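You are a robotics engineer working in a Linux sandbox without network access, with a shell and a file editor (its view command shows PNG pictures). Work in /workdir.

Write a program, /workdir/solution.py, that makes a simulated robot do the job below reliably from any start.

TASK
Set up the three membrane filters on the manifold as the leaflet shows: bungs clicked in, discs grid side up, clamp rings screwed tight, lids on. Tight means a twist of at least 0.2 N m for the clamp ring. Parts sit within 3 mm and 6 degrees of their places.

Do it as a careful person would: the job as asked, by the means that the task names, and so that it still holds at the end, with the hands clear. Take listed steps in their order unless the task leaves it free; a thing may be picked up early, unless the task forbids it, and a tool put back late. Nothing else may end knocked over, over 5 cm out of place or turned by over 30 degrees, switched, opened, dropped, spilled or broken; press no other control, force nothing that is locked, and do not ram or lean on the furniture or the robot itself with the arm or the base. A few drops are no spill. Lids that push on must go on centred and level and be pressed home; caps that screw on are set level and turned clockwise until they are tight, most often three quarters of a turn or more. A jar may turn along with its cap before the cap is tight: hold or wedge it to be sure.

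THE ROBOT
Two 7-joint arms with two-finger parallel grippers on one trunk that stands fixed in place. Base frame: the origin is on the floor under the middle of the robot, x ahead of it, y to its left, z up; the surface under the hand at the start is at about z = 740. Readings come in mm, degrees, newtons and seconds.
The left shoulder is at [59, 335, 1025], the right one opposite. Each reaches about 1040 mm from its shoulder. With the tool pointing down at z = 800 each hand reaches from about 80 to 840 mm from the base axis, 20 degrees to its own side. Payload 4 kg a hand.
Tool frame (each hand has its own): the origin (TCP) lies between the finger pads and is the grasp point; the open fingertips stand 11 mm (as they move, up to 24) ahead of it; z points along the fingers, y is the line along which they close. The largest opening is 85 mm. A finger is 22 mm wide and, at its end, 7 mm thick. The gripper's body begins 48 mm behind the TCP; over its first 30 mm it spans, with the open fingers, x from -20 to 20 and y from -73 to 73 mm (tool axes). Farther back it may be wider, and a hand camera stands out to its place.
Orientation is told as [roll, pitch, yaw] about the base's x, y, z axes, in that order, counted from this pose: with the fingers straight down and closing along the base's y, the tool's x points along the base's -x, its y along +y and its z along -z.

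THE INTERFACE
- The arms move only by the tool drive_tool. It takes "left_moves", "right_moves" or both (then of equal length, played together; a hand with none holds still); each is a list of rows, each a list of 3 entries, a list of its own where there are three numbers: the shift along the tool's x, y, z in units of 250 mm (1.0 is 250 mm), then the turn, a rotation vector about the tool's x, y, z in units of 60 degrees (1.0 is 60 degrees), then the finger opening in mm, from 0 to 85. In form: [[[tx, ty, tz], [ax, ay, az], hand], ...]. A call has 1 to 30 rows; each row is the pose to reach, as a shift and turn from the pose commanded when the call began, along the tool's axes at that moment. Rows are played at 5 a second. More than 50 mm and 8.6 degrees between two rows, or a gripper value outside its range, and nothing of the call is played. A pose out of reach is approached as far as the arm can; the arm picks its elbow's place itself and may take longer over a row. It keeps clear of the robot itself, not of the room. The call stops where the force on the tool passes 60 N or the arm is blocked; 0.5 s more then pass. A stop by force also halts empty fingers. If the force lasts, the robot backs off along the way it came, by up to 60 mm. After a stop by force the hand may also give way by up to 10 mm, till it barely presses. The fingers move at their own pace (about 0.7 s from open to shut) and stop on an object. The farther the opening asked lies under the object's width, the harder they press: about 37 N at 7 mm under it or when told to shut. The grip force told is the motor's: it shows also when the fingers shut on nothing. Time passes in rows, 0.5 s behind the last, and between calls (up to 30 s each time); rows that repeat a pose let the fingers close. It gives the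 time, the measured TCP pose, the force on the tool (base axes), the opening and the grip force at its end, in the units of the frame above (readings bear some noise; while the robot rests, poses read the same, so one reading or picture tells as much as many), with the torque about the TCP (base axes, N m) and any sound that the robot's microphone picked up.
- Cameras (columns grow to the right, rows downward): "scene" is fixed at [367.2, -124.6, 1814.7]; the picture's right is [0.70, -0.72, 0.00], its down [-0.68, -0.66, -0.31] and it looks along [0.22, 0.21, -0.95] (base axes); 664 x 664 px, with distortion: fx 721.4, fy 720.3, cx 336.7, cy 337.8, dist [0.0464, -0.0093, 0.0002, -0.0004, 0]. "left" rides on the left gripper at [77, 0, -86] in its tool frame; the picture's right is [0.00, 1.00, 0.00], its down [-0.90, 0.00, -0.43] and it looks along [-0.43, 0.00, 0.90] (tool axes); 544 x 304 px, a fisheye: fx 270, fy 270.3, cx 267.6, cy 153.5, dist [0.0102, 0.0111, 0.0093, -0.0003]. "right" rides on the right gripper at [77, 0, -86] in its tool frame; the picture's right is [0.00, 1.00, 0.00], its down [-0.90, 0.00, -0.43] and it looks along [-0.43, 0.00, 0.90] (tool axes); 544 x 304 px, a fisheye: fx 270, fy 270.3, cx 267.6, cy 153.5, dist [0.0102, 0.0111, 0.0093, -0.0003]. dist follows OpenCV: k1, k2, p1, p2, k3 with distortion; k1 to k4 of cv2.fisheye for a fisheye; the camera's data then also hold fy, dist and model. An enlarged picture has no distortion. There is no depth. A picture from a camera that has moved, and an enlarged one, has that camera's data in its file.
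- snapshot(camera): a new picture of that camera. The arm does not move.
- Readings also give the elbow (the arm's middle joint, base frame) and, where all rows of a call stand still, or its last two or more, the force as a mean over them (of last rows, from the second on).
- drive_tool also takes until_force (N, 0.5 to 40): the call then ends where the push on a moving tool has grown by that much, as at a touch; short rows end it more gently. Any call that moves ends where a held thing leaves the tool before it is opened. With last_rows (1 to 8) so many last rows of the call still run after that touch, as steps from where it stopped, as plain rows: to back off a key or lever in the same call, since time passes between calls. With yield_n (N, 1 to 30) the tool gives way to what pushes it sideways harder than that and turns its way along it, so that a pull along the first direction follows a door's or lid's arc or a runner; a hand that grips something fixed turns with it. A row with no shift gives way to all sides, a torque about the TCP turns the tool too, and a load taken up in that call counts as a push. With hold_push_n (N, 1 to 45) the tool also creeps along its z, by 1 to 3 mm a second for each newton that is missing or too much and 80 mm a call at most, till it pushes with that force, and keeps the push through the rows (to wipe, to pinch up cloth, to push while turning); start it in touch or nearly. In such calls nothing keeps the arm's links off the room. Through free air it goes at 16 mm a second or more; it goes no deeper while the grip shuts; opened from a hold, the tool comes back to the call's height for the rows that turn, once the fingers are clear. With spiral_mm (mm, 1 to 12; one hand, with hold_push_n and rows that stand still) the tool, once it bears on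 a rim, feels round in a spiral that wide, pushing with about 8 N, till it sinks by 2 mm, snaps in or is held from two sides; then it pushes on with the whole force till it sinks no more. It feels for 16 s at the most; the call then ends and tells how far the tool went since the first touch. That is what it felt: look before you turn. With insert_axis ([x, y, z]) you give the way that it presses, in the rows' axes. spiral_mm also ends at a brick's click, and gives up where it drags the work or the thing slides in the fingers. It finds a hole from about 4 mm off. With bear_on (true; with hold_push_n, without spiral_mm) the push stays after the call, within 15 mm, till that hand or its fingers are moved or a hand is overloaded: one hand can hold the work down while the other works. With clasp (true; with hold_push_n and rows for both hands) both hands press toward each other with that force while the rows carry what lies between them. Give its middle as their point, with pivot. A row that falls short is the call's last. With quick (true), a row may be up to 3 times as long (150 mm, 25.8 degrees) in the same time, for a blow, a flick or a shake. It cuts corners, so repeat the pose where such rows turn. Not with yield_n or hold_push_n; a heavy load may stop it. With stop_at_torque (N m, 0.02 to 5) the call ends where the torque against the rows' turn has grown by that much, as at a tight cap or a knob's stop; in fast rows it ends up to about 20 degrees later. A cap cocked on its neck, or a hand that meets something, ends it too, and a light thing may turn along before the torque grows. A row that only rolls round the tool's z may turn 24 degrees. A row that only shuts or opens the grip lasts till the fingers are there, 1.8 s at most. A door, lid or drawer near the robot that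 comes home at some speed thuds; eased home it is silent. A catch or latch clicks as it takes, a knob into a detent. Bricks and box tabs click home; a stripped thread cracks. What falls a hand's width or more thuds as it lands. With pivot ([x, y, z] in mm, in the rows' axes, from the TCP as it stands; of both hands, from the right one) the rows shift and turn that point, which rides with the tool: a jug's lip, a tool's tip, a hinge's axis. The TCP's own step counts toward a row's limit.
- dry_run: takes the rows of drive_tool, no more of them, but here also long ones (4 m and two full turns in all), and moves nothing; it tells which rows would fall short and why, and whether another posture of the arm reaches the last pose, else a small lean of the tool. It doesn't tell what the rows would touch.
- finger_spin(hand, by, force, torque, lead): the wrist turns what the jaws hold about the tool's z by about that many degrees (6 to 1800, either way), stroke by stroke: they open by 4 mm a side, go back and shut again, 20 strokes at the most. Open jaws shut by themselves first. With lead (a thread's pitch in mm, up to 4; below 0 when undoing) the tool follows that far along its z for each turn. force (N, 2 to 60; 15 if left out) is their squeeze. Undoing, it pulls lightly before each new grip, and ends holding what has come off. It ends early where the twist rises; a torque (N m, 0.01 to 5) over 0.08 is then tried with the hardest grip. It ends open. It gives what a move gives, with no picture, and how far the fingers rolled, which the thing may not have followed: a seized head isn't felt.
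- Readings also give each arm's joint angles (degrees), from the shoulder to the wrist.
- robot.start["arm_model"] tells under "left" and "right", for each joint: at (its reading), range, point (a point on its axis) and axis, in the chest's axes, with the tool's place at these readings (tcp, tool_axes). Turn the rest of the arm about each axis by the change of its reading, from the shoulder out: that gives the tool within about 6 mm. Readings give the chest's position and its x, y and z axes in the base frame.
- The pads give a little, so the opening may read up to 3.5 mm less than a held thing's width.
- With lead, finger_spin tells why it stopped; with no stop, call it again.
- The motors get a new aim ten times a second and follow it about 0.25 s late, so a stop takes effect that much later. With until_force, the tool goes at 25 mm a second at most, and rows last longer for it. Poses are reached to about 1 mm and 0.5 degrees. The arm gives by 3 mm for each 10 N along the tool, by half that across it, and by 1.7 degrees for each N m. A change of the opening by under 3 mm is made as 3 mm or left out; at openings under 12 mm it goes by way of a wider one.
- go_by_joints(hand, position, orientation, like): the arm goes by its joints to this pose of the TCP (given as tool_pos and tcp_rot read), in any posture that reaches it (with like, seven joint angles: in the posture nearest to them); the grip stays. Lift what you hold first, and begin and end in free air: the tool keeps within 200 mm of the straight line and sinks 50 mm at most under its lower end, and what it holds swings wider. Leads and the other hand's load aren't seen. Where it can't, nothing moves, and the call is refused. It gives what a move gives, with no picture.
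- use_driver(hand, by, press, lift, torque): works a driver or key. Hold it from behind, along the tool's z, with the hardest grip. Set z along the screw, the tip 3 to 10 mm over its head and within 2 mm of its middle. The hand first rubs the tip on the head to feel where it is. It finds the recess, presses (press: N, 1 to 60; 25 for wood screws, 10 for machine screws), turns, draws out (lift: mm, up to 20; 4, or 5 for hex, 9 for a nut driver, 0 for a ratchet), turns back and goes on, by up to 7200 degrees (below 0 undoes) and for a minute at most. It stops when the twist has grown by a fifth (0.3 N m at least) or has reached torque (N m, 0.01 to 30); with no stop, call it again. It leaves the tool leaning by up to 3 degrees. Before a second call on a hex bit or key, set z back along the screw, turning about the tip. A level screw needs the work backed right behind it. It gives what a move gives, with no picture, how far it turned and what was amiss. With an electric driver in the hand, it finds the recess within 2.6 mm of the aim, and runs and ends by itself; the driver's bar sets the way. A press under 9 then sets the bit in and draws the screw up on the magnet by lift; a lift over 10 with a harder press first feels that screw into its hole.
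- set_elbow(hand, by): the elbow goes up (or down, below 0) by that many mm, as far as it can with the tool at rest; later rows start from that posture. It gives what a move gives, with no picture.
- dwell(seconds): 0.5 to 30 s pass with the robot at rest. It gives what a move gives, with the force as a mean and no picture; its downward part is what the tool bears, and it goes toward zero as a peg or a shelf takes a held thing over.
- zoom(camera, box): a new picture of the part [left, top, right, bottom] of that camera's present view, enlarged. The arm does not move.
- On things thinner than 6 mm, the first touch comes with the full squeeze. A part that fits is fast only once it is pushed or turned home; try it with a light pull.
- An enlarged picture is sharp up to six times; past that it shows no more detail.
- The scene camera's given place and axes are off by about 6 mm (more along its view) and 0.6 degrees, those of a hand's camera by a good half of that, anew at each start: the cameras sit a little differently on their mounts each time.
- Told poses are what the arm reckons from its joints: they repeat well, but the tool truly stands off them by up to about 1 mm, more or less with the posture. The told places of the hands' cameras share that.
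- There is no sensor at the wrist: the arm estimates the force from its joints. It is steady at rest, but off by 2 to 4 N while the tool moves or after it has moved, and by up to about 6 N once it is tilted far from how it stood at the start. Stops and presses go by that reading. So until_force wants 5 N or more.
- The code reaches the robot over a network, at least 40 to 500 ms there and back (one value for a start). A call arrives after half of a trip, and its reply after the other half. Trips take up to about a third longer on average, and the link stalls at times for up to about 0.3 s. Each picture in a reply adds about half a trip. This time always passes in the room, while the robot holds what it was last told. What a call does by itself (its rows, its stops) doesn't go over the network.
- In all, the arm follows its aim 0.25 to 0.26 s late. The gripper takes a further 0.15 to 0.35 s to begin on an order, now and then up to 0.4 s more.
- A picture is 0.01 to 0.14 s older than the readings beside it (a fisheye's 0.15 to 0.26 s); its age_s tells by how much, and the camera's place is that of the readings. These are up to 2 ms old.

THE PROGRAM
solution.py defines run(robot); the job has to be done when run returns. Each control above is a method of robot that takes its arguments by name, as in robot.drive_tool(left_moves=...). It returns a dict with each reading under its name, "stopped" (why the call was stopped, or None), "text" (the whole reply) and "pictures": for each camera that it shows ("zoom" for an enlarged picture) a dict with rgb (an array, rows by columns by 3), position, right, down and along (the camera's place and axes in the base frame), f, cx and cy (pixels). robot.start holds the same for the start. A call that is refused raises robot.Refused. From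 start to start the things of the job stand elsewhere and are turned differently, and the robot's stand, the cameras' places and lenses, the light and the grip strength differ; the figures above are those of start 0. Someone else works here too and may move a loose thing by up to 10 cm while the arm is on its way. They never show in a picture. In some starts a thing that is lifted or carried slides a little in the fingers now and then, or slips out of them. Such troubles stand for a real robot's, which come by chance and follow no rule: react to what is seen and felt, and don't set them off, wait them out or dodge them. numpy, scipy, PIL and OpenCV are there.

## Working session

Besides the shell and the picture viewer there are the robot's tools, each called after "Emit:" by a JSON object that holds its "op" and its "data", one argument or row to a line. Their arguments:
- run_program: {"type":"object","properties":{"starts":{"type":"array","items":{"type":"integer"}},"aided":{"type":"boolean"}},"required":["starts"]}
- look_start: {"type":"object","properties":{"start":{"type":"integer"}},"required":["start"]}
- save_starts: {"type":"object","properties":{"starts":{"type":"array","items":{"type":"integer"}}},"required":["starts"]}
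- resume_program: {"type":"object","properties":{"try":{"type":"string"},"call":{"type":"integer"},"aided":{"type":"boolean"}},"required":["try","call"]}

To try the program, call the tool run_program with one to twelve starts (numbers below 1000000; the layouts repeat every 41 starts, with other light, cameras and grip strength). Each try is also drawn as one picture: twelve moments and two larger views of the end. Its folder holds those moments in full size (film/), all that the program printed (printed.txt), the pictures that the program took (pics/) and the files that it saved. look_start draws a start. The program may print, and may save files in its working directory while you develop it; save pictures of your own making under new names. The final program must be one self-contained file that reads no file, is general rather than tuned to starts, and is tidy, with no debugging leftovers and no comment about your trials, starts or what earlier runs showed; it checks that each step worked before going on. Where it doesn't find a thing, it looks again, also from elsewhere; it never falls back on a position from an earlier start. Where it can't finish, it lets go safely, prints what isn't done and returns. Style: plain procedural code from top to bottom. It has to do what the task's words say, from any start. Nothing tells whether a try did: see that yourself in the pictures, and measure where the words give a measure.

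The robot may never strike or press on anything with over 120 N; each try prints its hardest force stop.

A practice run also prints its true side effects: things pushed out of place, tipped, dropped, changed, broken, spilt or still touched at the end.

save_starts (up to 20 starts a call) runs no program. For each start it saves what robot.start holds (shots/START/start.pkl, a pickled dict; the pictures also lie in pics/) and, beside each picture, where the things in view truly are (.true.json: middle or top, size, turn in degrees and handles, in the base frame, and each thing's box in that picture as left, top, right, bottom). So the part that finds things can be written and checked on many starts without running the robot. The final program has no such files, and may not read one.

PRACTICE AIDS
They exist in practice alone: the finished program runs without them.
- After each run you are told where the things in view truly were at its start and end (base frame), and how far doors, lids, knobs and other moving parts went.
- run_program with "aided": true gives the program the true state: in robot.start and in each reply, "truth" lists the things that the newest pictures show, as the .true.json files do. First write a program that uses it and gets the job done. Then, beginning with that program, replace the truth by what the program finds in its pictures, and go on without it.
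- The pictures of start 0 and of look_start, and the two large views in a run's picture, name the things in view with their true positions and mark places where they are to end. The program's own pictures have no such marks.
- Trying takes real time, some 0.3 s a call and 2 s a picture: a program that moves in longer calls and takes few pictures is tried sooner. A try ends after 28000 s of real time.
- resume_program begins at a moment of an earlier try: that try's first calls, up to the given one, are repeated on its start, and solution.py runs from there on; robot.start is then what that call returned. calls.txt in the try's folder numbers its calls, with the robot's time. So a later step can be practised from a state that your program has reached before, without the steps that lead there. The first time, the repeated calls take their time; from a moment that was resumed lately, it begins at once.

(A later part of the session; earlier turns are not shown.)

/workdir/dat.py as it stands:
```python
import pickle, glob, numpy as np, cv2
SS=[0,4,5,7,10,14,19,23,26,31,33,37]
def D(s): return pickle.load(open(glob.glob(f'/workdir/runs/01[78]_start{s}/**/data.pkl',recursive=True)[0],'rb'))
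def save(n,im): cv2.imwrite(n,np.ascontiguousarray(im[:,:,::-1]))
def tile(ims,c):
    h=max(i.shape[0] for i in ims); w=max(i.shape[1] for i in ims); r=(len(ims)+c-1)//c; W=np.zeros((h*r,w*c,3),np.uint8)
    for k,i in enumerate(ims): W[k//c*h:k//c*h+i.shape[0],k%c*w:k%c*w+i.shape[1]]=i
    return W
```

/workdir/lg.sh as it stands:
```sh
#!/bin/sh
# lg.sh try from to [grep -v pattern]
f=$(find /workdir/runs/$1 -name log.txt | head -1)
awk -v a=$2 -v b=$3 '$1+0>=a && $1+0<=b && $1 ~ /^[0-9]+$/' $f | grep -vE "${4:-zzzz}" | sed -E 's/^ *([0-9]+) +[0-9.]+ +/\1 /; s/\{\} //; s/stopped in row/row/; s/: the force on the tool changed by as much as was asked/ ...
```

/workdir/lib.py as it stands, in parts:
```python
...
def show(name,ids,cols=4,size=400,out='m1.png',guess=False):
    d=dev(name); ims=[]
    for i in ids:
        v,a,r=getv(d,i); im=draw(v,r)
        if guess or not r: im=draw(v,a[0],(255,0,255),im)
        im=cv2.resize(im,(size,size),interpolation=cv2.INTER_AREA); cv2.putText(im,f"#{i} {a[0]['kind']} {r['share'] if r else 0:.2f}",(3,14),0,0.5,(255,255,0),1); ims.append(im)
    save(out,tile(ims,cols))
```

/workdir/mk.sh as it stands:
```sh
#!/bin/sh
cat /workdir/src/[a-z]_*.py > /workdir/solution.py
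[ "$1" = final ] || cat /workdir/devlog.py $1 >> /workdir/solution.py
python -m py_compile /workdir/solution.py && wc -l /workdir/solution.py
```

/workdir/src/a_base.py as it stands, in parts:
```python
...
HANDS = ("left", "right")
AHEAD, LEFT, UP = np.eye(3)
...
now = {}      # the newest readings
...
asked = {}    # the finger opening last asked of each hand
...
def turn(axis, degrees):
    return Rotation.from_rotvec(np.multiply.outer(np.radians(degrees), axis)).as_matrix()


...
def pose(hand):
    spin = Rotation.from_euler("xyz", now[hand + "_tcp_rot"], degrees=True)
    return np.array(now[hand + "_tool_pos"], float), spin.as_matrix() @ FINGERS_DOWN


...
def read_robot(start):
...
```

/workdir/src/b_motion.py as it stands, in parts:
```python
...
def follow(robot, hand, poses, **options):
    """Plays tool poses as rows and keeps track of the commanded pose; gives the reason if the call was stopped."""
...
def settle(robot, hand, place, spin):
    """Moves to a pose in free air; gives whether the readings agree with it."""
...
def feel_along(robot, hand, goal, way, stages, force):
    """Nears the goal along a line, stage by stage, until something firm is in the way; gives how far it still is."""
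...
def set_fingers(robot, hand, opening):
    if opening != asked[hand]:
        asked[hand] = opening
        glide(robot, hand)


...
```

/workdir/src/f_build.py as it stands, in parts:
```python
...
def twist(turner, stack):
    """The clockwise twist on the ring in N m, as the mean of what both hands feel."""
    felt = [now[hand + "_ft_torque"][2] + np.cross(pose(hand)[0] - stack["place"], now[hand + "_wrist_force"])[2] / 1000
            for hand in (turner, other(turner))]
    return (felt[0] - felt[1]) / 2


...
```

```bash
cd /workdir; W=200 ./lg.sh 023_start1 665 765 '\. d r|squeeze|travel' | grep -vE 'op (65|66|67)\.' | head -90; python - <<'E'
import re
for l in open('/workdir/runs/023_start1/log.txt'):
    if '< twist' in l: print(l.split()[0],l.split('=')[-1].strip(),end='; ')
E
```

```text
665 < locate ring@[519.6 104.8 850.0]^[0.0 0.0] 4 2 () = ring@[520.0 104.5 849.6]^[-0.1 -0.0] sh0.49 #129
665 < sits_right = True
665 < add_part = None
665 > screw_ring stack[519.6 104.8 0.0]
665 < plan_screwing stack[519.6 104.8 0.0] = (left,list17,[26.0 31.3 0.0 79.8 0.0 68.9 -6.0],[75.7 66.8 0.0 120.9 -60.0 -85.8 -6.7],[507.0 101.4 826.0])
669 . g r [528.3,-229.7,1047.4] [-6.5,24.2,-167.4] F [-0.7,1.4,-1.4] op 56.4 0.1 
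670 . g r [577.6,-28.5,1005.2] [-15.2,43.2,-170.8] F [-1.0,1.4,-1.7] op 56.4 0.1 
671 . g r [533.7,82.7,977.4] [-22.0,59.5,179.6] F [-0.5,1.7,-2.1] op 56.4 0.1 
672 . g r [440.3,84.3,995.8] [1.5,81.9,-163.4] F [0.2,3.7,-2.5] op 56.4 0.0 
677 < locate funnel@[519.6 104.8 854.0]^[0.0 0.0] 8 0.50 = funnel@[519.8 104.8 854.0]^[-0.1 -0.1] sh0.53 #130
677 < measure_stack left funnel stack[519.6 104.7 0.0] = True
679 < feel_along right [507.1 101.4 826.0] [1.0 0.3 -0.1] (45,0) 8 = 0.31
683 < feel_along left [519.6 104.7 876.5] [-0.0 -0.0 -1.0] (1) 8 = 0.90
683 > turn_ring left list17 stack[519.6 104.7 0.0]
684 . d l [519.6,105.1,878.0] [-0.3,0.0,160.0] F [1.9,-1.7,1.7] op 58.8 26.7 
685 . d l [520.2,104.9,877.0] [-0.3,-0.1,31.8] F [3.8,-1.5,-0.9] op 58.4 27.3 
685 < twist left stack[519.6 104.7 0.0] = 0.29
686 < twist left stack[519.6 104.7 0.0] = 0.24
688 . d l [519.5,104.7,877.8] [0.0,0.2,159.9] F [1.8,-3.9,1.9] op 58.8 28.7 
689 . d l [519.9,105.1,876.7] [-0.2,-0.2,31.7] F [4.2,-2.4,0.9] op 58.8 27.7 
689 < twist left stack[519.6 104.7 0.0] = 0.11
690 < twist left stack[519.6 104.7 0.0] = 0.15
692 . d l [519.7,104.7,877.7] [0.1,0.2,160.0] F [1.2,-2.3,-0.3] op 58.0 23.1 
693 . d l [520.2,105.0,876.8] [-0.1,-0.2,31.9] F [4.0,-3.0,0.7] op 58.0 23.1 
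693 < twist left stack[519.6 104.7 0.0] = 0.14
694 < twist left stack[519.6 104.7 0.0] = 0.20
696 . d l [520.2,104.5,877.9] [0.1,0.1,159.8] F [3.2,0.3,-0.1] op 57.6 21.1 
697 . d l [520.0,104.4,876.9] [0.0,0.0,32.0] F [1.0,-2.7,1.3] op 57.6 21.2 
697 < twist left stack[519.6 104.7 0.0] = 0.19
698 < twist left stack[519.6 104.7 0.0] = 0.17
700 . d l [519.7,104.8,878.0] [0.1,-0.2,160.0] F [1.6,-3.0,2.8] op 58.8 26.5 
701 . d l [520.1,104.9,877.2] [0.0,-0.2,32.1] F [3.1,-2.8,2.3] op 58.8 26.8 
701 < twist left stack[519.6 104.7 0.0] = 0.12
702 < twist left stack[519.6 104.7 0.0] = 0.18
704 . d l [519.6,104.7,877.6] [0.1,0.1,160.0] F [2.0,-1.9,0.5] op 58.8 26.6 
705 . d l [519.9,105.0,876.6] [-0.1,-0.2,32.2] F [4.4,-0.2,0.3] op 58.8 26.6 
705 < twist left stack[519.6 104.7 0.0] = 0.20
706 < twist left stack[519.6 104.7 0.0] = 0.19
708 . d l [519.5,104.9,877.6] [0.2,0.1,159.9] F [3.0,-1.9,-0.7] op 57.6 21.6 
709 . d l [519.9,105.1,876.6] [-0.1,-0.3,31.9] F [4.4,-1.9,1.1] op 57.6 21.9 
709 < twist left stack[519.6 104.7 0.0] = 0.22
710 < twist left stack[519.6 104.7 0.0] = 0.24
712 . d l [519.8,104.6,877.5] [-0.1,0.0,160.0] F [3.1,-1.2,0.4] op 58.0 23.3 
713 . d l [520.0,104.8,876.8] [-0.1,-0.1,32.0] F [3.4,-0.7,0.6] op 58.0 23.4 
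713 < twist left stack[519.6 104.7 0.0] = 0.18
714 < twist left stack[519.6 104.7 0.0] = 0.14
716 . d l [519.6,104.6,877.6] [0.1,0.0,160.0] F [1.8,-1.6,0.6] op 58.8 26.4 
717 . d l [520.4,104.9,877.6] [0.0,-0.1,31.9] F [3.4,-3.0,1.3] op 57.6 21.1 
717 < twist left stack[519.6 104.7 0.0] = 0.35
718 < twist left stack[519.6 104.7 0.0] = 0.26
720 . d l [519.3,104.7,877.8] [0.1,-0.1,160.0] F [1.1,-1.8,-0.2] op 58.8 26.1 
721 . d l [519.1,103.9,877.2] [-0.2,-0.1,32.0] F [1.9,-1.6,0.4] op 57.6 23.1 
721 < twist left stack[519.6 104.7 0.0] = 0.27
722 < twist left stack[519.6 104.7 0.0] = 0.10
724 . d l [519.7,104.7,877.7] [-0.1,0.2,160.1] F [0.2,-2.1,0.2] op 58.8 25.9 
725 . d l [519.6,104.2,877.5] [0.1,-0.3,32.0] F [0.3,-0.5,3.8] op 57.6 22.7 
725 < twist left stack[519.6 104.7 0.0] = 0.43
726 < twist left stack[519.6 104.7 0.0] = 0.24
728 . d l [519.8,104.7,877.4] [-0.2,0.1,160.0] F [0.5,-2.9,-0.4] op 58.8 25.9 
729 . d l [519.6,103.9,877.2] [-0.1,-0.1,32.1] F [1.3,-1.7,5.7] op 57.6 22.3 
729 < twist left stack[519.6 104.7 0.0] = 0.42
730 < twist left stack[519.6 104.7 0.0] = 0.29
732 . d l [519.6,104.5,877.5] [0.1,0.3,159.8] F [0.6,-1.6,-0.2] op 58.8 25.2 
733 . d l [519.8,104.3,877.2] [-0.2,-0.2,32.3] F [1.7,-2.0,0.9] op 58.0 22.2 
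733 < twist left stack[519.6 104.7 0.0] = 0.45
734 < twist left stack[519.6 104.7 0.0] = 0.28
736 . d l [520.0,104.6,877.5] [0.1,0.2,159.8] F [0.8,-1.1,0.8] op 58.8 25.0 
737 . d l [519.7,104.3,877.4] [-0.1,0.0,32.0] F [2.0,-3.0,2.1] op 57.6 21.9 
737 < twist left stack[519.6 104.7 0.0] = 0.32
738 < twist left stack[519.6 104.7 0.0] = 0.17
740 . d l [519.5,104.7,877.9] [0.0,-0.1,159.8] F [4.7,-0.8,0.2] op 58.8 24.9 
741 . d l [519.4,104.4,877.4] [-0.1,-0.1,32.1] F [3.4,-2.8,4.1] op 57.6 22.6 
741 < twist left stack[519.6 104.7 0.0] = 0.29
742 < twist left stack[519.6 104.7 0.0] = 0.10
744 . d l [519.9,104.6,877.8] [0.0,0.0,159.9] F [1.7,-2.0,-0.5] op 58.8 25.4 
745 . d l [519.7,104.5,877.4] [-0.1,-0.1,32.3] F [1.9,-2.7,0.6] op 58.0 22.9 
745 < twist left stack[519.6 104.7 0.0] = 0.38
746 < twist left stack[519.6 104.7 0.0] = 0.22
748 . d l [519.9,104.5,878.0] [0.0,-0.1,159.9] F [3.8,-2.5,-1.0] op 58.8 25.3 
749 . d l [519.4,104.0,877.2] [0.0,0.2,31.8] F [2.5,-3.1,1.8] op 57.6 22.0 
749 < twist left stack[519.6 104.7 0.0] = 0.34
750 < twist left stack[519.6 104.7 0.0] = 0.17
751 < turn_ring = False
756 < locate ring@[519.6 104.7 842.0]^[0.0 0.0] 10 2 = ring@[519.6 104.3 842.4]^[0.1 0.0] sh0.52 #131
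760 . g r [538.5,68.9,970.4] [-20.6,58.2,179.0] F [-0.5,2.5,-2.1] op 56.0 0.1 
761 . g r [580.0,-35.8,1003.8] [-17.7,42.2,-173.5] F [-1.2,0.1,-0.7] op 56.0 0.1 
762 . g r [528.2,-229.9,1049.4] [-9.5,24.9,-168.6] F [-0.3,1.7,-1.5] op 55.6 0.0 
763 . g r [340.2,-430.1,1120.2] [0.1,-0.1,-179.9] F [-0.8,1.1,-2.1] op 55.6 0.1 
763 < screw_ring = False
763 > screw_ring stack[519.6 104.7 0.0]
590 0.24; 591 0.23; 594 0.20; 595 0.17; 598 0.24; 599 0.21; 602 0.24; 603 0.24; 606 0.28; 607 0.25; 610 0.36; 611 0.33; 614 0.30; 615 0.30; 618 0.39; 619 0.35; 622 1.09; 623 0.43; 685 0.29; 686 0.24; 689 0.11; 690 0.15; 693 0.14; 694 0.20; 697 0.19; 698 0.17; 701 0.12; 702 0.18; 705 0.20; 706 0.19; 709 0.22; 710 0.24; 713 0.18; 714 0.14; 717 0.35; 718 0.26; 721 0.27; 722 0.10; 725 0.43; 726 0.24; 729 0.42; 730 0.29; 733 0.45; 734 0.28; 737 0.32; 738 0.17; 741 0.29; 742 0.10; 745 0.38; 746 0.22; 749 0.34; 750 0.17; 780 0.51; 781 0.26; 784 0.46; 785 0.19; 788 0.34; 789 0.18; 792 0.40; 793 0.28; 796 0.37; 797 0.08; 800 0.40; 801 0.21; 804 0.48; 805 0.26; 808 0.45; 809 0.31; 812 0.28; 813 0.11; 816 0.34; 817 0.05; 820 0.37; 821 0.18; 824 0.46; 825 0.27; 828 0.45; 829 0.16; 832 0.35; 833 0.12; 836 0.26; 837 0.13; 840 0.41; 841 0.24; 844 0.43; 845 0.26; 877 0.43; 878 0.13; 881 0.35; 882 0.08; 885 0.55; 886 0.21; 889 0.62; 890 0.31; 893 0.37; 894 0.11; 897 0.59; 898 0.31; 901 0.39; 902 0.12; 905 0.39; 906 0.21; 909 0.36; 910 0.10; 913 0.55; 914 0.16; 917 0.42; 918 0.16; 921 0.44; 922 0.18; 925 0.55; 926 0.19; 929 0.48; 930 0.15; 933 0.40; 934 0.10; 937 0.61; 938 0.35; 941 0.66; 942 0.25; 1004 0.16; 1005 0.06; 1008 0.18; 1009 0.13; 1012 0.21; 1013 0.20; 1016 0.41; 1017 0.39; 1020 0.20; 1021 0.20; 1024 0.26; 1025 0.27; 1028 0.31; 1029 0.30; 1032 0.24; 1033 0.27; 1036 0.78; 1037 0.09; 1144 0.44; 1145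 -0.01; 
```

```bash
cd /workdir; grep -nE '> add_part +holder|close_on.*holder|< deliver' runs/023_start1/log.txt | sed -n 5,14p | cut -c1-150; W=200 ./lg.sh 023_start1 280 369 | grep -B1 -E 'close_on|< deliver' | cut -c1-120; W=200 ./lg.sh 023_start1 578 590 | grep -E ' r \[|squeeze'; W=200 ./lg.sh 023_start1 677 685 | grep -E ' r \[|squeeze';  W=200 ./lg.sh 023_start1 990 1004 | grep -E 'd . \[|squeeze|plan'; W=200 ./lg.sh 023_start1 1105 1146 | grep -E 'd . \[|squeeze|plan|twist'; sed -n 680,690p runs/023_start1/calls.txt | cut -c1-200
```

```text
454: 280  548.2 > add_part  holder stack[518.7 199.6 0.0]
475: 292  565.6    < close_on  left holder@[558.5 345.7 739.8]^[0.0 -0.1] sh0.72 sc1.30 0 = True
496: 305  585.3   < deliver = True
504: 308  588.1 > add_part  holder stack[519.4 104.9 0.0]
526: 321  606.5    < close_on  left holder@[446.3 410.1 740.1]^[0.0 -0.0] sh0.76 sc1.14 0 = True
547: 334  627.2   < deliver = True
555: 337  629.7 > add_part  holder stack[520.4 10.1 0.0]
578: 351  649.9    < close_on  left holder@[267.9 438.8 740.0]^[0.2 -0.4] sh0.63 sc0.95 0 = True
603: 366  675.4   < deliver = True
658: 395  717.1   < deliver = True
292 . d l [559.1,345.7,804.2] [0.1,-0.1,179.9] F [0.9,-2.2,0.4] op 50.0 17.1 
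292 < close_on left holder@[558.5 345.7 739.8]^[0.0 -0.1] sh0.72 0 = True
--
305 . d l [518.9,200.2,897.9] [0.1,0.2,165.1] F [0.2,-3.9,-2.3] op 60.0 0.1 
305 < deliver = True
--
321 . d l [446.7,410.5,804.8] [0.0,0.0,-165.2] F [3.3,-1.6,2.3] op 49.2 16.1 
321 < close_on left holder@[446.3 410.1 740.1]^[0.0 -0.0] sh0.76 0 = True
--
334 . d l [519.7,104.8,898.9] [-0.3,0.1,150.0] F [2.2,-2.2,0.0] op 59.6 0.1 
334 < deliver = True
--
351 . d l [267.6,438.3,806.4] [0.0,-14.3,149.8] F [1.3,-1.2,1.6] op 49.6 15.5 
351 < close_on left holder@[267.9 438.8 740.0]^[0.2 -0.4] sh0.63 0 = True
--
366 . d l [520.1,10.7,900.9] [0.5,-14.2,148.8] F [-0.2,-1.3,-1.2] op 60.0 0.1 
366 < deliver = True
578 . g r [563.9,161.3,1013.1] [-23.9,62.9,-178.5] F [-0.1,2.2,-0.8] op 56.4 0.1 
579 . g r [439.3,179.2,996.2] [0.8,82.0,-164.0] F [1.3,3.0,-0.7] op 56.4 0.1 
580 . d r [439.9,179.1,836.5] [0.5,82.2,-164.3] F [2.0,2.9,-1.0] op 56.4 0.0 
584 . d r [463.2,184.7,831.6] [0.7,82.0,-164.2] F [0.4,2.7,-1.1] op 56.4 0.1 
585 . d r [506.6,196.2,826.1] [0.7,82.0,-164.1] F [0.0,3.1,-2.4] op 56.4 0.0 
586 . d r [506.3,196.3,826.2] [0.9,82.0,-163.8] F [0.6,5.3,-1.6] op 39.2 26.4 
586 < squeeze right 34 24 = True
589 < squeeze left 53 19 = True
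678 . d r [464.4,90.0,832.2] [1.4,81.9,-163.5] F [0.7,2.9,-1.2] op 56.4 0.1 
679 . d r [506.7,101.5,826.0] [1.5,81.9,-163.4] F [0.3,2.5,-0.8] op 56.4 0.1 
680 . d r [506.9,101.6,826.3] [1.3,81.9,-163.6] F [0.5,2.5,-1.0] op 39.2 20.8 
681 . d r [506.8,101.6,826.3] [1.3,81.9,-163.6] F [0.3,2.4,-1.1] op 39.2 41.0 
681 < squeeze right 34 24 = True
684 < squeeze left 53 19 = True
993 . d r [438.4,9.8,835.6] [-0.2,82.3,179.9] F [0.6,3.1,-2.1] op 56.0 0.2 
996 . d l [519.3,8.9,961.6] [-0.1,0.2,152.1] F [1.4,-1.4,-0.2] op 66.0 0.0 
998 . d r [463.5,9.7,832.1] [0.1,82.0,-179.9] F [1.2,3.6,-1.3] op 56.0 0.0 
999 . d r [507.7,9.9,826.1] [0.1,82.0,-179.8] F [-0.3,2.3,-1.9] op 56.0 0.1 
1000 . d r [507.8,9.9,826.2] [0.2,82.0,-179.7] F [-0.5,2.5,-1.4] op 39.6 24.2 
1000 < squeeze right 34 24 = True
1001 . d l [520.9,10.2,946.8] [-0.1,0.2,152.1] F [3.1,-2.1,-0.7] op 66.0 0.0 
1002 . d l [520.9,9.9,877.8] [-0.1,0.2,152.1] F [1.7,-0.9,-1.0] op 66.0 0.0 
1003 . d l [520.8,9.7,878.1] [-0.1,0.2,152.1] F [1.3,-1.5,0.2] op 58.8 26.9 
1003 < squeeze left 53 19 = True
1004 . d l [521.8,9.6,877.1] [-0.1,0.2,23.6] F [1.6,-1.2,3.9] op 58.8 26.9 
1109 . d l [518.6,199.5,994.5] [-0.1,0.1,165.0] F [2.0,-2.4,0.7] op 70.0 0.0 
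1113 . d l [519.5,103.3,975.2] [0.0,0.0,150.0] F [2.7,-2.1,-1.2] op 70.0 0.2 
1114 . d l [519.4,103.4,974.8] [0.0,0.0,150.0] F [2.8,-1.2,-2.0] op 70.0 0.0 
1115 . d l [519.3,103.4,974.8] [0.0,0.0,150.0] F [2.9,-1.1,-2.0] op 70.0 0.0 
1119 . d l [521.0,8.5,994.8] [0.0,0.1,150.0] F [2.9,-2.3,0.0] op 70.0 0.1 
1120 . d l [520.8,8.5,994.3] [0.0,0.0,150.0] F [3.1,-2.2,0.1] op 70.0 0.1 
1121 < plan_screwing stack[519.6 103.7 0.0] = (right,list17,[43.2 49.2 0.0 45.9 0.0 84.8 112.8],[72.4 73.2 0.0 138.6 -70.8 -92.3 -30.2],[506.6 103.7 826.0])
1122 . d r [339.9,-429.7,1120.2] [-0.2,0.0,179.9] F [-0.5,-0.2,-1.7] op 66.0 0.1 
1123 . d l [520.8,8.5,994.3] [0.0,0.0,150.0] F [3.1,-2.1,0.0] op 56.0 0.2 
1125 . d l [520.7,8.6,1154.3] [0.0,0.0,150.0] F [3.3,-2.0,-0.5] op 56.0 0.0 
1132 . d l [437.3,103.5,835.5] [1.0,82.1,-178.8] F [1.3,-1.0,-2.0] op 56.0 0.1 
1135 . d r [518.9,103.3,961.2] [-0.2,0.1,-24.1] F [0.0,0.2,-2.4] op 66.0 0.1 
1136 . d r [519.3,103.7,962.0] [-0.1,0.0,-24.1] F [-0.1,0.2,-1.8] op 66.0 0.0 
1138 . d l [462.4,103.5,832.3] [1.3,82.0,-178.5] F [1.9,-2.7,-2.6] op 56.0 0.1 
1139 . d l [506.4,103.8,826.7] [1.5,82.0,-178.3] F [0.0,-2.9,-1.8] op 56.0 0.1 
1140 . d l [506.4,104.0,826.7] [1.3,81.9,-178.3] F [0.6,-1.4,-1.9] op 40.0 26.6 
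1140 < squeeze left 34 24 = True
1141 . d r [519.4,104.0,947.2] [-0.1,0.0,-24.1] F [0.4,0.4,-1.5] op 66.0 0.0 
1142 . d r [519.6,103.8,877.1] [-0.2,0.1,-24.1] F [1.3,-0.5,-1.1] op 66.0 0.0 
1143 . d r [519.9,104.2,877.9] [-0.1,0.0,-24.1] F [1.3,-0.5,-0.4] op 58.4 24.6 
1143 < squeeze right 53 19 = True
1144 . d r [519.7,104.1,877.4] [-0.1,0.1,-151.3] F [-0.6,2.1,0.6] op 58.0 22.8 
1144 < twist right stack[519.5 103.6 0.0] = 0.44
1145 . d r [519.7,103.9,876.6] [-0.1,0.1,-151.8] F [-1.5,1.3,-1.7] op 66.0 0.1 
1145 < twist right stack[519.5 103.6 0.0] = -0.01
1146 . d r [519.5,103.9,961.4] [-0.1,0.2,-151.8] F [-1.0,0.0,-1.8] op 66.0 0.0 
680 1234.4 s drive_tool
681 1236.1 s drive_tool
682 1237.2 s drive_tool
683 1240.9 s drive_tool
684 1242.6 s drive_tool
685 1246.8 s drive_tool
686 1248.8 s drive_tool
687 1253.1 s drive_tool
688 1254.6 s drive_tool
689 1258.7 s drive_tool
690 1260.3 s drive_tool
```

```bash
cd /workdir; cat > t8.py <<'E'
import re,sys,glob,os,collections
for f in sorted(glob.glob('runs/%s_start*/log.txt'%sys.argv[1])):
    out=[]; tw=None; L=open(f).read().split('\n')
    for n,l in enumerate(L):
        if '< plan_screwing' in l: pl=re.search(r'= \((\w)',l); pl=pl[1] if pl else '-'
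        if '> turn_ring' in l:
            tw=[]; st=next(x for x in L[n::-1] if ' . d '+{'l':'r','r':'l'}[pl] in x); st=re.search(r'op (\S+) (\S+)',st).groups()
        if tw is not None and '< twist' in l:
            tw.append(float(l.split('=')[-1]))
            if len(tw)%2: last=L[n-1]
        if '< turn_ring' in l:
            d=[a-b for a,b in zip(tw[::2],tw[1::2])]; m=re.search(r'\[.*, (\S+)\] \[(\S+), (\S+),.*op (\S+) (\S+)',last)
            print(f.split('start')[1].split('/')[0],pl,'st',*st,'z',*m.groups(),'n',len(d),' '.join('%.2f'%x for x in d[-4:]),l.split('=')[-1]); tw=None
E
python t8.py 023
```

```text
1 l st 39.2 26.4 z 877.2 -0.2 -0.2 58.0 22.8 n 9 0.03 0.00 0.04 0.66  True
1 l st 39.2 41.0 z 877.2 0.0 0.2 57.6 22.0 n 17 0.15 0.19 0.16 0.17  False
1 l st 39.2 42.0 z 877.3 -0.1 -0.3 58.0 22.4 n 17 0.23 0.13 0.17 0.17  False
1 l st 39.2 41.2 z 877.6 -0.1 0.0 58.0 27.5 n 17 0.33 0.30 0.26 0.41  False
1 l st 39.6 24.2 z 877.5 -0.3 0.0 58.8 26.4 n 9 -0.01 0.01 -0.03 0.69  True
1 r st 40.0 26.6 z 877.4 -0.1 0.1 58.0 22.8 n 1 0.45  True
11 l st 39.7 24.8 z 877.3 -0.2 -0.2 57.5 20.1 n 10 0.00 0.03 0.35 0.62  True
11 l st 39.3 39.2 z 877.2 0.1 0.1 58.4 23.7 n 10 0.07 0.05 0.40 0.43  True
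11 l st 39.7 24.9 z 877.1 0.0 -0.2 57.5 20.3 n 9 0.00 0.02 0.06 0.51  True
12 l st 39.4 36.3 z 877.9 -0.1 0.1 57.1 27.5 n 9 0.01 0.01 0.01 0.64  True
12 l st 39.1 32.0 z 878.1 -0.2 -0.4 58.1 31.3 n 9 0.05 0.01 0.03 0.54  True
12 l st 39.1 34.4 z 877.9 -0.3 -0.2 58.8 32.9 n 9 0.07 0.04 0.08 0.55  True
13 l st 39.5 26.3 z 877.7 0.1 0.3 58.0 23.4 n 9 0.06 -0.01 0.02 0.72  True
13 l st 39.5 41.4 z 877.3 0.0 0.2 58.7 25.5 n 9 -0.05 0.04 0.01 0.79  True
18 l st 40.1 40.8 z 877.8 0.0 -0.3 57.2 32.3 n 9 -0.03 -0.03 -0.03 0.88  True
18 l st 39.1 34.1 z 878.0 0.3 -0.1 58.3 40.4 n 9 0.02 0.04 0.08 1.05  True
18 l st 39.1 33.3 z 878.0 0.1 -0.5 57.6 31.8 n 9 0.16 0.09 0.17 0.81  True
2 l st 39.4 34.6 z 877.8 0.0 0.3 58.8 33.5 n 11 0.00 0.10 -0.03 0.99  True
2 l st 39.1 34.2 z 877.7 -0.1 0.1 58.8 33.9 n 9 -0.12 0.08 0.09 0.54  True
2 r st 39.1 34.2 z 877.7 0.2 0.0 57.1 27.6 n 9 -0.02 0.02 -0.02 0.75  True
26 l st 39.6 30.8 z 877.4 -0.1 -0.2 57.2 23.9 n 9 0.04 0.07 0.04 0.86  True
26 r st 39.6 30.9 z 877.2 0.1 0.2 57.6 24.9 n 10 0.06 0.08 0.32 0.64  True
3 l st 39.7 32.0 z 877.3 0.1 0.0 58.9 31.3 n 9 0.02 0.12 0.08 0.72  True
3 l st 39.0 25.7 z 877.3 -0.2 -0.1 57.9 27.7 n 9 0.03 0.10 0.03 0.74  True
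3 l st 39.0 27.4 z 877.2 0.1 -0.2 57.9 26.5 n 9 0.00 0.04 0.01 0.86  True
4 l st 39.6 28.5 z 877.4 -0.1 -0.3 58.3 26.8 n 9 0.02 0.06 0.03 0.73  True
4 l st 39.2 47.5 z 877.7 -0.2 -0.2 58.1 26.7 n 9 0.06 0.06 0.04 0.90  True
4 l st 39.2 47.2 z 877.4 -0.1 -0.1 58.3 25.4 n 9 0.04 0.02 0.03 0.83  True
6 l st 39.6 42.7 z 877.9 0.1 0.1 57.2 38.6 n 9 -0.02 0.00 0.06 0.92  True
6 l st 39.6 26.3 z 878.0 -0.2 0.0 57.2 34.5 n 9 0.03 -0.05 0.07 0.56  True
8 l st 39.7 47.5 z 877.8 -0.1 0.0 57.6 38.8 n 9 0.04 0.06 0.00 0.93  True
8 l st 39.2 43.8 z 877.8 -0.2 -0.2 57.6 37.6 n 9 0.02 0.03 0.02 1.28  True
8 l st 39.7 44.1 z 878.1 0.2 0.3 57.3 40.4 n 9 0.00 0.05 0.17 0.79  True
9 l st 39.6 28.3 z 877.2 -0.1 -0.2 58.4 25.9 n 9 0.01 0.01 0.07 0.78  True
9 l st 39.6 28.0 z 877.4 -0.2 0.0 58.0 25.0 n 9 0.01 0.00 0.03 0.74  True
```

```bash
cd /workdir; cat expbase.py exp.py; sed -n 748,752p runs/023_start1/calls.txt; grep -h 'locate {} ring@\[.* 842.0\]' runs/023*/log.txt | sed -E 's/.*= ring@\[[^ ]* [^ ]* ([^]]*)\].*/\1/' | tr '\n' ' '
```

```text
def pick(robot,h,xy,ztip,w,R,sq=3):
    z=ztip+tip(w)
    jgo(robot,h,[*xy,980],R)
    go(robot,h,[*xy,z+70],R,op=w+16)
    go(robot,h,[*xy,z],R,step=20,hold=2); go(robot,h,[*xy,z],R); brief(h,'down')
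    rel(robot,h,op=w-sq); brief(h,'grip')
    go(robot,h,[*xy,z+20],R,step=10); brief(h,'lift')
    go(robot,h,[*xy,980],R,step=30); brief(h,'lift')
def over(robot,h,xy,z0,R):
    jgo(robot,h,[*xy,980],R)
    go(robot,h,[*xy,z0],R,step=20,hold=2); go(robot,h,[*xy,z0],R); brief(h,'over')
def leave(robot,h,w,xy,z):
    rel(robot,h,op=w+10); brief(h,'open')
    go(robot,h,[*xy,980],step=30)
    zscene(robot,[*xy,z],60); tr(robot)
def show(*a): pass


def init(robot,n):
    import pickle
    st=pickle.load(open(f'/workdir/shots/{n}/start.pkl','rb')); load_arms(st)
    upd(robot.dwell(seconds=0.5)); robot.start.update({k:st[k] for k in ('pictures','left_tcp_rot','left_tool_pos','right_tcp_rot','right_tool_pos')})

def tr(robot,name=''):
    r=robot.snapshot(camera='scene')
    print('   truth',[(t['name'].split()[-1],t['centre'],t['yaw'],t['tilt']) for t in r['truth'] if t['centre'][2]>776 or t['name']=='filter manifold'])

def ik2(h,p,R):
    rng=np.random.default_rng(0); best=None; m=ARM[h]
    for k in range(60):
        q=np.array([0,30,0,90,0,-40,0.])+rng.normal(0,1,7)*[40,20,30,20,50,30,80]
        for it in range(60):
            pc,Rc,P,A=fk(h,q); e=np.r_[p-pc,200*Rot.from_matrix(R@Rc.T).as_rotvec()]
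            if np.linalg.norm(e)<0.05: break
            J=jac(pc,P,A); dq=np.degrees(J.T@np.linalg.solve(J@J.T+25*np.eye(6),e)); q+=dq*min(1,25/np.abs(dq).max())
        else: continue
        q=(q+180)%360-180
        if (q<m['rng'][:,0]+10).any() or (q>m['rng'][:,1]-10).any(): continue
        c=abs(q[2])+0.3*abs(q[4])+0.3*abs(q[6])+0.3*abs(q[0])
        if best is None or c<best[0]: best=(c,q)
    return best[1]
def jgo2(robot,h,p,R):
    q=ik2(h,np.array(p,float),R); e=Rot.from_matrix(R@R0.T).as_euler('xyz',degrees=True)
    upd(robot.go_by_joints(hand=h,position=[float(x) for x in p],orientation=[float(x) for x in e],like=[float(x) for x in q])); print(q.round(),S[h+'_joint angles'])

def run(robot):
    read_robot(robot.start); out=open('exp.txt','w')
    def go(rows,tag,op=0,**k):
        here,f=pose('left')
        now.update(robot.drive_tool(left_moves=[[(np.array(r,float)@f/250).tolist(),[0,0,0],op] for r in rows],**k))
        txt=[l for l in now['text'].split('\n') if not any(l.startswith(p) for p in ('left_','right_','chest','t:'))]
        print(tag,np.round(rows[-1],2),pose('left')[0],now['left_wrist_force'],'S:',now['stopped'],'T:',txt if not now['stopped'] else '',file=out)
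    q=inverse('left',np.array([[395,330,800]],float),attitude(180,0))[0][0]; swing_to(robot,'left',q)
    go([[0,0,0]],'close')
    go([[0,0,-8.*k] for k in range(1,5)],'near',until_force=6)
    go([[0,0,-8.*k] for k in range(1,3)],'touch',until_force=6)
    go([[0,0,0]],'still')
    for d in (2,3,4,5,6,8):
        go([[0,0,2.]],'up'); go([[0,0,-d]],'press',until_force=6); go([[0,0,0]],'still'); go([[0,0,8.]],'free'); go([[0,0,-5.*k] for k in range(1,5)],'touch',until_force=6)
    go([[0,0,-3]],'plain');go([[0,0,0]],'still');go([[0,0,-3]],'plain');go([[0,0,0]],'still');go([[0,0,20]],'free')
    go([[0,0,20]],'free',op=85)
748 1427.9 s drive_tool
749 1432.0 s drive_tool
750 1433.5 s drive_tool
751 1437.8 s drive_tool
752 1439.9 s drive_tool
841.9 842.4 842.3 842.3 842.0 841.9 841.6 841.7 842.0 842.3 842.2 842.4 842.5 842.0 842.2 842.4 842.3 842.3 842.4 842.4 842.7 842.1 841.7 841.9 842.0 841.8 842.2 842.2 842.6 842.5 841.9 841.8 841.9 842.2 842.3 
```

```bash
cd /workdir; cat > exp.py <<'E'


def run(robot):
    read_robot(robot.start); out=open('exp.txt','w'); stack={'place':np.array([519.6,104.7,0])}
    asked.update(left=66,right=31)
    def p(*a): print(*a,file=out,flush=True)
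    def tq(): return '%.2f(%.2f %.2f)'%(twist('left',stack),now['left_ft_torque'][2],now['right_ft_torque'][2])
    def heard(): return [l for l in now['text'].split('\n') if l.startswith('heard')]
    here,spin=pose('left'); p(here,now['left_tcp_rot'],now['left_opening'],now['right_finger_force'])
    top=np.array([519.6,104.7,880.])
    settle(robot,'left',top,spin)
    for op in (66,62):
        set_fingers(robot,'left',op)
        left=feel_along(robot,'left',top-14*UP,-UP,(0,),6); p('contact',op,pose('left')[0],now['left_wrist_force']); zc=pose('left')[0][2]
        settle(robot,'left',top,spin)
    def stroke(z,op,**k):
        set_fingers(robot,'left',66); at=np.array([519.6,104.7,z]); settle(robot,'left',at,spin)
        set_fingers(robot,'left',op); f=now['left_finger_force']; t0=tq()
        s=follow(robot,'left',[(at,turn(UP,-8.*i)@spin) for i in range(1,9)],**k); t1=tq(); F=now['left_wrist_force']; zz=pose('left')[0][2]; yaw=now['left_tcp_rot'][2]; h=heard()
        now.update(robot.dwell(seconds=1)); t2=tq()
        set_fingers(robot,'left',66); p(z,op,k,'grip',f,'before',t0,'end',t1,'later',t2,'open',tq(),'F',F,'z',zz,'yaw',yaw,s,h)
    for z in (878.5,877.5,876.5,max(875.5,zc+1),max(874.5,zc+1)):
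        stroke(z,53); stroke(z,53,stop_at_torque=0.3)
    stroke(877.5,50); stroke(max(875.5,zc+1),50); stroke(max(875.5,zc+1),53,stop_at_torque=0.5); stroke(max(875.5,zc+1),40); stroke(max(875.5,zc+1),0)
E
./mk.sh exp.py
```

```text
1591 /workdir/solution.py
```

Emit:
{"op": "resume_program", "data": {
  "try": "023_start1",
  "call": 751
}}

```text
start 1: the program crashed; ended at 1438 s after 0 calls; force stops 0; side effects: mf holder1 is still touched; picture: runs/024_start1/film.png
truly, at the start (base frame, mm): filter manifold middle [520.0, 105.0, 774.0], turned -89.0 degrees; filter holder middle [269.0, 438.0, 769.0], turned 162.0 degrees; membrane disc middle [266.0, 262.0, 758.0], turned -85.0 degrees; filter funnel middle [455.0, -210.0, 772.0], turned 133.0 degrees; funnel lid middle [396.0, -10.0, 754.0], turned -120.0 degrees; filter holder middle [447.0, 410.0, 769.0], turned -18.0 degrees; membrane disc middle [338.0, 269.0, 758.0], turned -85.0 degrees; filter funnel middle [539.0, -196.0, 772.0], turned -1.0 degrees; funnel lid middle [379.0, -117.0, 754.0], turned -61.0 degrees; filter holder middle [559.0, 346.0, 769.0], turned -91.0 degrees; membrane disc middle [409.0, 275.0, 758.0], turned -85.0 degrees; filter funnel middle [513.0, -121.0, 772.0], turned 22.0 degrees; funnel lid middle [414.0, 132.0, 754.0], turned 173.0 degrees; rubber bung middle [268.0, 159.0, 753.0], turned 119.0 degrees; clamp ring middle [274.0, -96.0, 750.0], turned 152.0 degrees; rubber bung middle [346.0, 177.0, 753.0], turned 154.0 degrees
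truly, at the end (base frame, mm): filter manifold middle [520.0, 105.0, 774.0], turned -89.0 degrees; filter holder middle [521.0, 10.0, 825.0], turned 161.0 degrees; membrane disc middle [522.0, 10.0, 853.0], turned -100.0 degrees; filter funnel middle [521.0, 10.0, 886.0], turned 118.0 degrees; funnel lid middle [396.0, -10.0, 754.0], turned -120.0 degrees; filter holder middle [520.0, 105.0, 825.0], turned -65.0 degrees; membrane disc middle [520.0, 104.0, 853.0], turned -107.0 degrees; filter funnel middle [520.0, 105.0, 886.0], turned 27.0 degrees; funnel lid middle [379.0, -117.0, 754.0], turned -61.0 degrees; filter holder middle [519.0, 200.0, 825.0], turned -116.0 degrees; membrane disc middle [519.0, 200.0, 853.0], turned -96.0 degrees; filter funnel middle [519.0, 200.0, 886.0], turned 41.0 degrees; funnel lid middle [414.0, 132.0, 754.0], turned 173.0 degrees; rubber bung middle [521.0, 10.0, 807.0], turned 134.0 degrees; clamp ring middle [520.0, 105.0, 852.0], turned 179.0 degrees; rubber bung middle [520.0, 105.0, 807.0], turned 154.0 degrees
Traceback (most recent call last):
  File "solution.py", line 1571, in run
    read_robot(robot.start); out=open('exp.txt','w'); stack={'place':np.array([519.6,104.7,0])}
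    ~~~~~~~~~~^^^^^^^^^^^^^
  File "solution.py", line 211, in read_robot
    model, picture = start["arm_model"][hand], start["pictures"][hand]
                                               ~~~~~~~~~~~~~~~~~^^^^^^
KeyError: 'left'
```

```bash
cd /workdir; python - <<'E'
s=open('exp.py').read()
s=s.replace("    read_robot(robot.start); out","    st=dict(robot.start); st['pictures']={h:robot.snapshot(camera=h)['pictures'][h] for h in HANDS}\n    read_robot(st); out")
open('exp.py','w').write(s)
E
./mk.sh exp.py
```

```text
1592 /workdir/solution.py
```

Emit:
{"op": "resume_program", "data": {
  "try": "023_start1",
  "call": 751
}}

```text
start 1: the program ran to its end; ended at 1589 s after 86 calls; force stops 0; side effects: mf holder1 is still touched; picture: runs/025_start1/film.png
truly, at the start (base frame, mm): filter manifold middle [520.0, 105.0, 774.0], turned -89.0 degrees; filter holder middle [269.0, 438.0, 769.0], turned 162.0 degrees; membrane disc middle [266.0, 262.0, 758.0], turned -85.0 degrees; filter funnel middle [455.0, -210.0, 772.0], turned 133.0 degrees; funnel lid middle [396.0, -10.0, 754.0], turned -120.0 degrees; filter holder middle [447.0, 410.0, 769.0], turned -18.0 degrees; membrane disc middle [338.0, 269.0, 758.0], turned -85.0 degrees; filter funnel middle [539.0, -196.0, 772.0], turned -1.0 degrees; funnel lid middle [379.0, -117.0, 754.0], turned -61.0 degrees; filter holder middle [559.0, 346.0, 769.0], turned -91.0 degrees; membrane disc middle [409.0, 275.0, 758.0], turned -85.0 degrees; filter funnel middle [513.0, -121.0, 772.0], turned 22.0 degrees; funnel lid middle [414.0, 132.0, 754.0], turned 173.0 degrees; rubber bung middle [268.0, 159.0, 753.0], turned 119.0 degrees; clamp ring middle [274.0, -96.0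, 750.0], turned 152.0 degrees; rubber bung middle [346.0, 177.0, 753.0], turned 154.0 degrees
truly, at the end (base frame, mm): filter manifold middle [520.0, 105.0, 774.0], turned -89.0 degrees; filter holder middle [521.0, 10.0, 825.0], turned 161.0 degrees; membrane disc middle [522.0, 10.0, 853.0], turned -100.0 degrees; filter funnel middle [521.0, 10.0, 886.0], turned 118.0 degrees; funnel lid middle [396.0, -10.0, 754.0], turned -120.0 degrees; filter holder middle [520.0, 105.0, 825.0], turned 39.0 degrees; filter funnel middle [520.0, 105.0, 886.0], turned 80.0 degrees; funnel lid middle [379.0, -117.0, 754.0], turned -61.0 degrees; filter holder middle [519.0, 200.0, 825.0], turned -116.0 degrees; membrane disc middle [519.0, 200.0, 853.0], turned -96.0 degrees; filter funnel middle [519.0, 200.0, 886.0], turned 41.0 degrees; funnel lid middle [414.0, 132.0, 754.0], turned 173.0 degrees; rubber bung middle [521.0, 10.0, 807.0], turned 134.0 degrees; clamp ring middle [520.0, 105.0, 852.0], turned -77.0 degrees; rubber bung middle [520.0, 105.0, 807.0], turned 150.0 degrees; clamp ring middle [298.0, -226.0, 750.0], turned -145.0 degrees
```

```bash
cd /workdir; cat runs/025_start1/exp.txt | cut -c1-260
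```

```text
[519.4 104.6 877.6] [0.0, -0.2, 159.9] 66.0 41.3
contact 66 [520.3 104.8 869.7] [2.8, -2.6, 1.2]
contact 62 [520.1 104.6 872.1] [0.9, -1.8, 1.1]
878.5 53 {} grip 25.8 before 0.10(-0.21 -0.38) end 0.63(0.32 -0.89) later 0.62(0.32 -0.87) open 0.14(-0.14 -0.39) F [2.3, -2.2, -0.6] z 878.8 yaw 96.5 None []
878.5 53 {'stop_at_torque': 0.3} grip 26.4 before 0.16(-0.10 -0.39) end 0.14(-0.22 -0.47) later 0.15(-0.23 -0.49) open 0.14(-0.21 -0.46) F [0.3, -1.2, 1.7] z 882.7 yaw 146.5 stopped in row 2 (left hand): the held thing left the tool; the commanded pose is now 
877.5 53 {} grip 26.1 before 0.18(-0.14 -0.46) end 0.66(0.32 -0.94) later 0.58(0.24 -0.85) open 0.14(-0.11 -0.36) F [1.7, -3.1, 0.4] z 877.6 yaw 96.6 None []
877.5 53 {'stop_at_torque': 0.3} grip 25.8 before 0.14(-0.10 -0.36) end 0.04(-0.25 -0.29) later 0.09(-0.20 -0.35) open 0.18(-0.13 -0.45) F [0.6, -2.9, 0.6] z 878.1 yaw 158.4 stopped in row 2 (left hand): the torque grew by the amount asked; the commanded pose 
876.5 53 {} grip 24.2 before 0.20(-0.07 -0.43) end 0.62(0.22 -0.95) later 0.63(0.23 -0.97) open 0.06(-0.15 -0.23) F [0.9, -1.5, 0.5] z 877.2 yaw 96.9 None []
876.5 53 {'stop_at_torque': 0.3} grip 26.3 before 0.20(-0.01 -0.37) end -0.11(-0.40 -0.15) later -0.15(-0.44 -0.12) open 0.20(-0.06 -0.44) F [2.0, -2.5, 2.6] z 877.5 yaw 158.6 stopped in row 2 (left hand): the torque grew by the amount asked; the commanded pos
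875.5 53 {} grip 26.4 before 0.24(0.00 -0.44) end 0.93(0.46 -1.34) later 0.85(0.41 -1.24) open 0.19(-0.28 -0.62) F [0.7, 3.6, -0.2] z 875.1 yaw 97.8 None []
875.5 53 {'stop_at_torque': 0.3} grip 27.1 before 0.27(-0.12 -0.62) end -0.04(-0.52 -0.39) later -0.00(-0.48 -0.43) open 0.29(-0.11 -0.64) F [4.1, -2.8, 1.3] z 875.2 yaw 159.3 stopped in row 2 (left hand): the torque grew by the amount asked; the commanded pos
874.5 53 {} grip 27.9 before 0.30(-0.05 -0.61) end 1.38(1.03 -1.67) later 1.35(1.01 -1.63) open 0.29(0.02 -0.51) F [4.3, 0.3, 0.1] z 875.3 yaw 98.0 None []
874.5 53 {'stop_at_torque': 0.3} grip 26.9 before 0.16(-0.22 -0.49) end -0.01(-0.41 -0.35) later -0.01(-0.43 -0.38) open 0.19(-0.22 -0.56) F [1.7, -2.1, 0.8] z 874.5 yaw 159.1 stopped in row 2 (left hand): the torque grew by the amount asked; the commanded pos
877.5 50 {} grip 42.3 before 0.23(-0.21 -0.63) end 1.54(1.18 -1.81) later 1.49(1.13 -1.78) open 0.35(-0.10 -0.76) F [2.6, -2.8, -1.2] z 877.7 yaw 98.3 None []
875.5 50 {} grip 42.0 before 0.32(-0.13 -0.72) end 0.96(0.56 -1.30) later 0.85(0.43 -1.20) open 0.13(-0.25 -0.47) F [1.6, -4.0, 0.2] z 875.7 yaw 97.1 None []
875.5 53 {'stop_at_torque': 0.5} grip 26.1 before 0.22(-0.08 -0.49) end -0.11(-0.32 -0.08) later -0.13(-0.34 -0.07) open 0.11(-0.11 -0.31) F [2.1, -2.6, 0.4] z 875.6 yaw 157.8 stopped in row 2 (left hand): the torque grew by the amount asked; the commanded pos
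875.5 40 {} grip 53.8 before 0.10(-0.17 -0.35) end 1.09(0.73 -1.41) later 0.97(0.63 -1.27) open 0.18(-0.29 -0.61) F [1.7, -0.8, 0.3] z 875.9 yaw 98.2 None []
875.5 0 {} grip 52.6 before 0.31(-0.12 -0.69) end 1.56(1.18 -1.87) later 1.54(1.13 -1.89) open 0.31(-0.08 -0.66) F [3.1, -6.2, 1.4] z 876.8 yaw 98.7 None []
```

```bash
cd /workdir; python - <<'E'
import re,glob,numpy as np
np.set_printoptions(precision=1,suppress=True)
for f in sorted(glob.glob('runs/023_start*/log.txt')):
    L=open(f).read().split('\n')
    for n,l in enumerate(L):
        m=re.search(r'> add_part +(\w+)',l)
        if m: kind=m[1]
        if '> work_in' in l:
            P=lambda x:np.array(eval(re.search(r'd . (\[[^]]*\])',x)[1])); seat=np.array([float(a) for a in re.search(r'\[(.*)\]',l)[1].split()])
            t=lambda x:float(x.split()[1])
            print(f.split('start')[1][:2],kind,P(L[n-2])-seat,P(L[n+1])-seat,round(t(L[n+1])-t(l),1),re.search(r'\] (\[[^]]*\]) F',L[n+1])[1],L[n+1].split('STOP')[-1][20:60])
E
python - <<'E'
from lib import *
show('023_start6',[26,28],2,500)
E
```

```text
1/ bung [0.1 0.8 9.4] [-3.2  1.   0.6] 0.0 [0.1, 0.1, 164.3] l [516.7, 200.6, 835.2] [0.1, 0.1, 164.3
1/ bung [ 2.7 -0.9  9.2] [ 3.6 -0.7  6.8] 0.0 [0.2, -14.9, 165.2] eft hand): it sank and bears again, or i
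1/ bung [-0.3  0.4 10.5] [-1.4  0.5 -0.3] 0.0 [-0.3, -14.5, 150.4] eft hand): it sank and bears again, or i
1/ holder [-0.4 -0.1 21.1] [-0.2  0.7  0. ] 0.0 [0.5, -14.3, 148.8] eft hand): it sank and bears again, or i
11 bung [0.1 0.4 9.9] [-4.7 -0.1  3.4] 0.0 [-0.3, 0.1, 179.7] eft hand): it sank and bears again, or i
11 bung [ 0.   0.  10.2] [-5.1  1.5  3.5] 0.0 [-0.1, -0.1, 164.8] eft hand): it sank and bears again, or i
11 bung [-0.4  0.2 10.7] [-1.3  0.1  0.2] 0.0 [0.7, -0.3, -149.8] ight hand): it sank and bears again, or 
13 bung [ 0.2  0.  10.5] [-4.9  1.4  2.3] 0.0 [0.6, -0.1, 164.9] eft hand): it sank and bears again, or i
13 bung [-0.3  0.3  9.8] [-5.1  0.7  2.9] 0.0 [-0.7, 0.7, 165.3] eft hand): it sank and bears again, or i
13 bung [ 0.   0.1 10.7] [-5.   0.9  3.5] 0.0 [0.5, -0.3, 165.0] eft hand): it sank and bears again, or i
13 bung [ 0.2  0.4 10.3] [-4.8  1.2  3. ] 0.0 [-0.3, 1.3, 165.4] eft hand): it sank and bears again, or i
13 bung [-0.2  0.  10.1] [-5.2  1.   3.2] 0.0 [-1.0, 1.5, 165.0] eft hand): it sank and bears again, or i
13 bung [-0.2 -0.1  8.8] [-3.8  1.2  3.8] 0.0 [0.0, 1.5, 165.0] eft hand): it sank and bears again, or i
13 holder [ 0.2 -0.3 20.4] [-0.2  0.3 -0.5] 0.0 [0.4, 0.6, 164.8] l [635.6, 213.9, 859.9] [0.4, 0.6, 164.8
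18 bung [0.6 0.2 5.8] [-0.3 -0.4  5.6] 0.0 [-0.2, 1.9, -134.5] ight hand): it sank and bears again, or 
18 bung [-0.5 -0.5 11.4] [-0.6 -0.3  1.2] 0.0 [-0.1, -28.4, -149.7] eft hand): it sank and bears again, or i
2/ bung [-0.4  0.2  9.9] [-3.5  1.1  1.6] 0.0 [0.6, 0.7, 161.7] l [542.5, 199.2, 836.5] [0.6, 0.7, 161.7
2/ bung [-0.2  0.2 10.4] [0.2 0.3 0.4] 0.0 [-0.2, 0.7, 164.8] eft hand): it sank and bears again, or i
2/ bung [-0.5  0.4 10. ] [-0.5  0.6  0.2] 0.0 [-0.1, 0.5, 150.0] eft hand): it sank and bears again, or i
2/ holder [ 0.2  0.  21.7] [-0.8  0.7  0. ] 0.0 [-0.1, -14.0, 150.1] eft hand): it sank and bears again, or i
2/ holder [-0.3  0.1 20.7] [-2.   1.5 -0.2] 0.0 [-0.7, -12.4, 136.0] l [544.5, 9.1, 861.9] [-0.7, -12.4, 136.
26 bung [-0.4  0.  11. ] [-5.3  2.9  3.5] 0.0 [0.2, -14.5, 149.9] eft hand): it sank and bears again, or i
3/ bung [-0.4  0.   9.6] [-4.5  0.9  2.8] 0.0 [0.4, -0.3, 165.2] eft hand): it sank and bears again, or i
3/ bung [-0.1  0.3 10.3] [-0.8  0.7 -0.4] 0.0 [1.2, -0.1, 164.9] eft hand): it sank and bears again, or i
3/ bung [ 0.1  0.8 10.6] [-1.5  1.1 -1.2] 0.0 [0.4, -15.0, 150.0] eft hand): it sank and bears again, or i
3/ holder [ 0.2 -0.4 20.9] [ 0.6 -0.3 -1.9] 0.0 [-0.1, -0.1, 178.9] l [533.7, 234.5, 858.3] [-0.1, -0.1, 178
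4/ bung [-0.2 -0.3 10.6] [-0.9  0.6 -0.9] 0.0 [-0.2, 1.0, 150.8] eft hand): it sank and bears again, or i
4/ bung [-0.6 -0.1 10.4] [-1.8  0.6 -0.3] 0.0 [-0.2, -13.2, 149.5] eft hand): it sank and bears again, or i
4/ holder [ 0.7 -0.1 21.1] [ 0.4  0.4 -0.2] 0.0 [0.1, 1.1, 163.9] l [566.3, 213.4, 858.9] [0.1, 1.1, 163.9
6/ bung [ 0.1 -0.2 10.3] [-4.7  1.3  2.6] 0.0 [0.5, -14.2, 164.8] eft hand): it sank and bears again, or i
8/ bung [-0.5  0.  10.3] [-1.5  0.5 -0.9] 0.0 [0.1, -14.2, 164.5] eft hand): it sank and bears again, or i
9/ bung [-0.4 -0.5 10.1] [-5.4  1.2  2.5] 0.0 [-0.1, -0.3, 165.0] eft hand): it sank and bears again, or i
9/ bung [-0.5 -0.2 10.9] [-6.5  1.7  2. ] 0.0 [-0.1, -13.3, 165.3] eft hand): it sank and bears again, or i
9/ bung [-0.6  0.2 11. ] [-7.1  1.4  3. ] 0.0 [-0.5, -13.5, 165.3] eft hand): it sank and bears again, or i
9/ bung [-0.7  0.2 10.3] [-7.   1.7  3.1] 0.0 [-0.7, -12.9, 165.6] eft hand): it sank and bears again, or i
```

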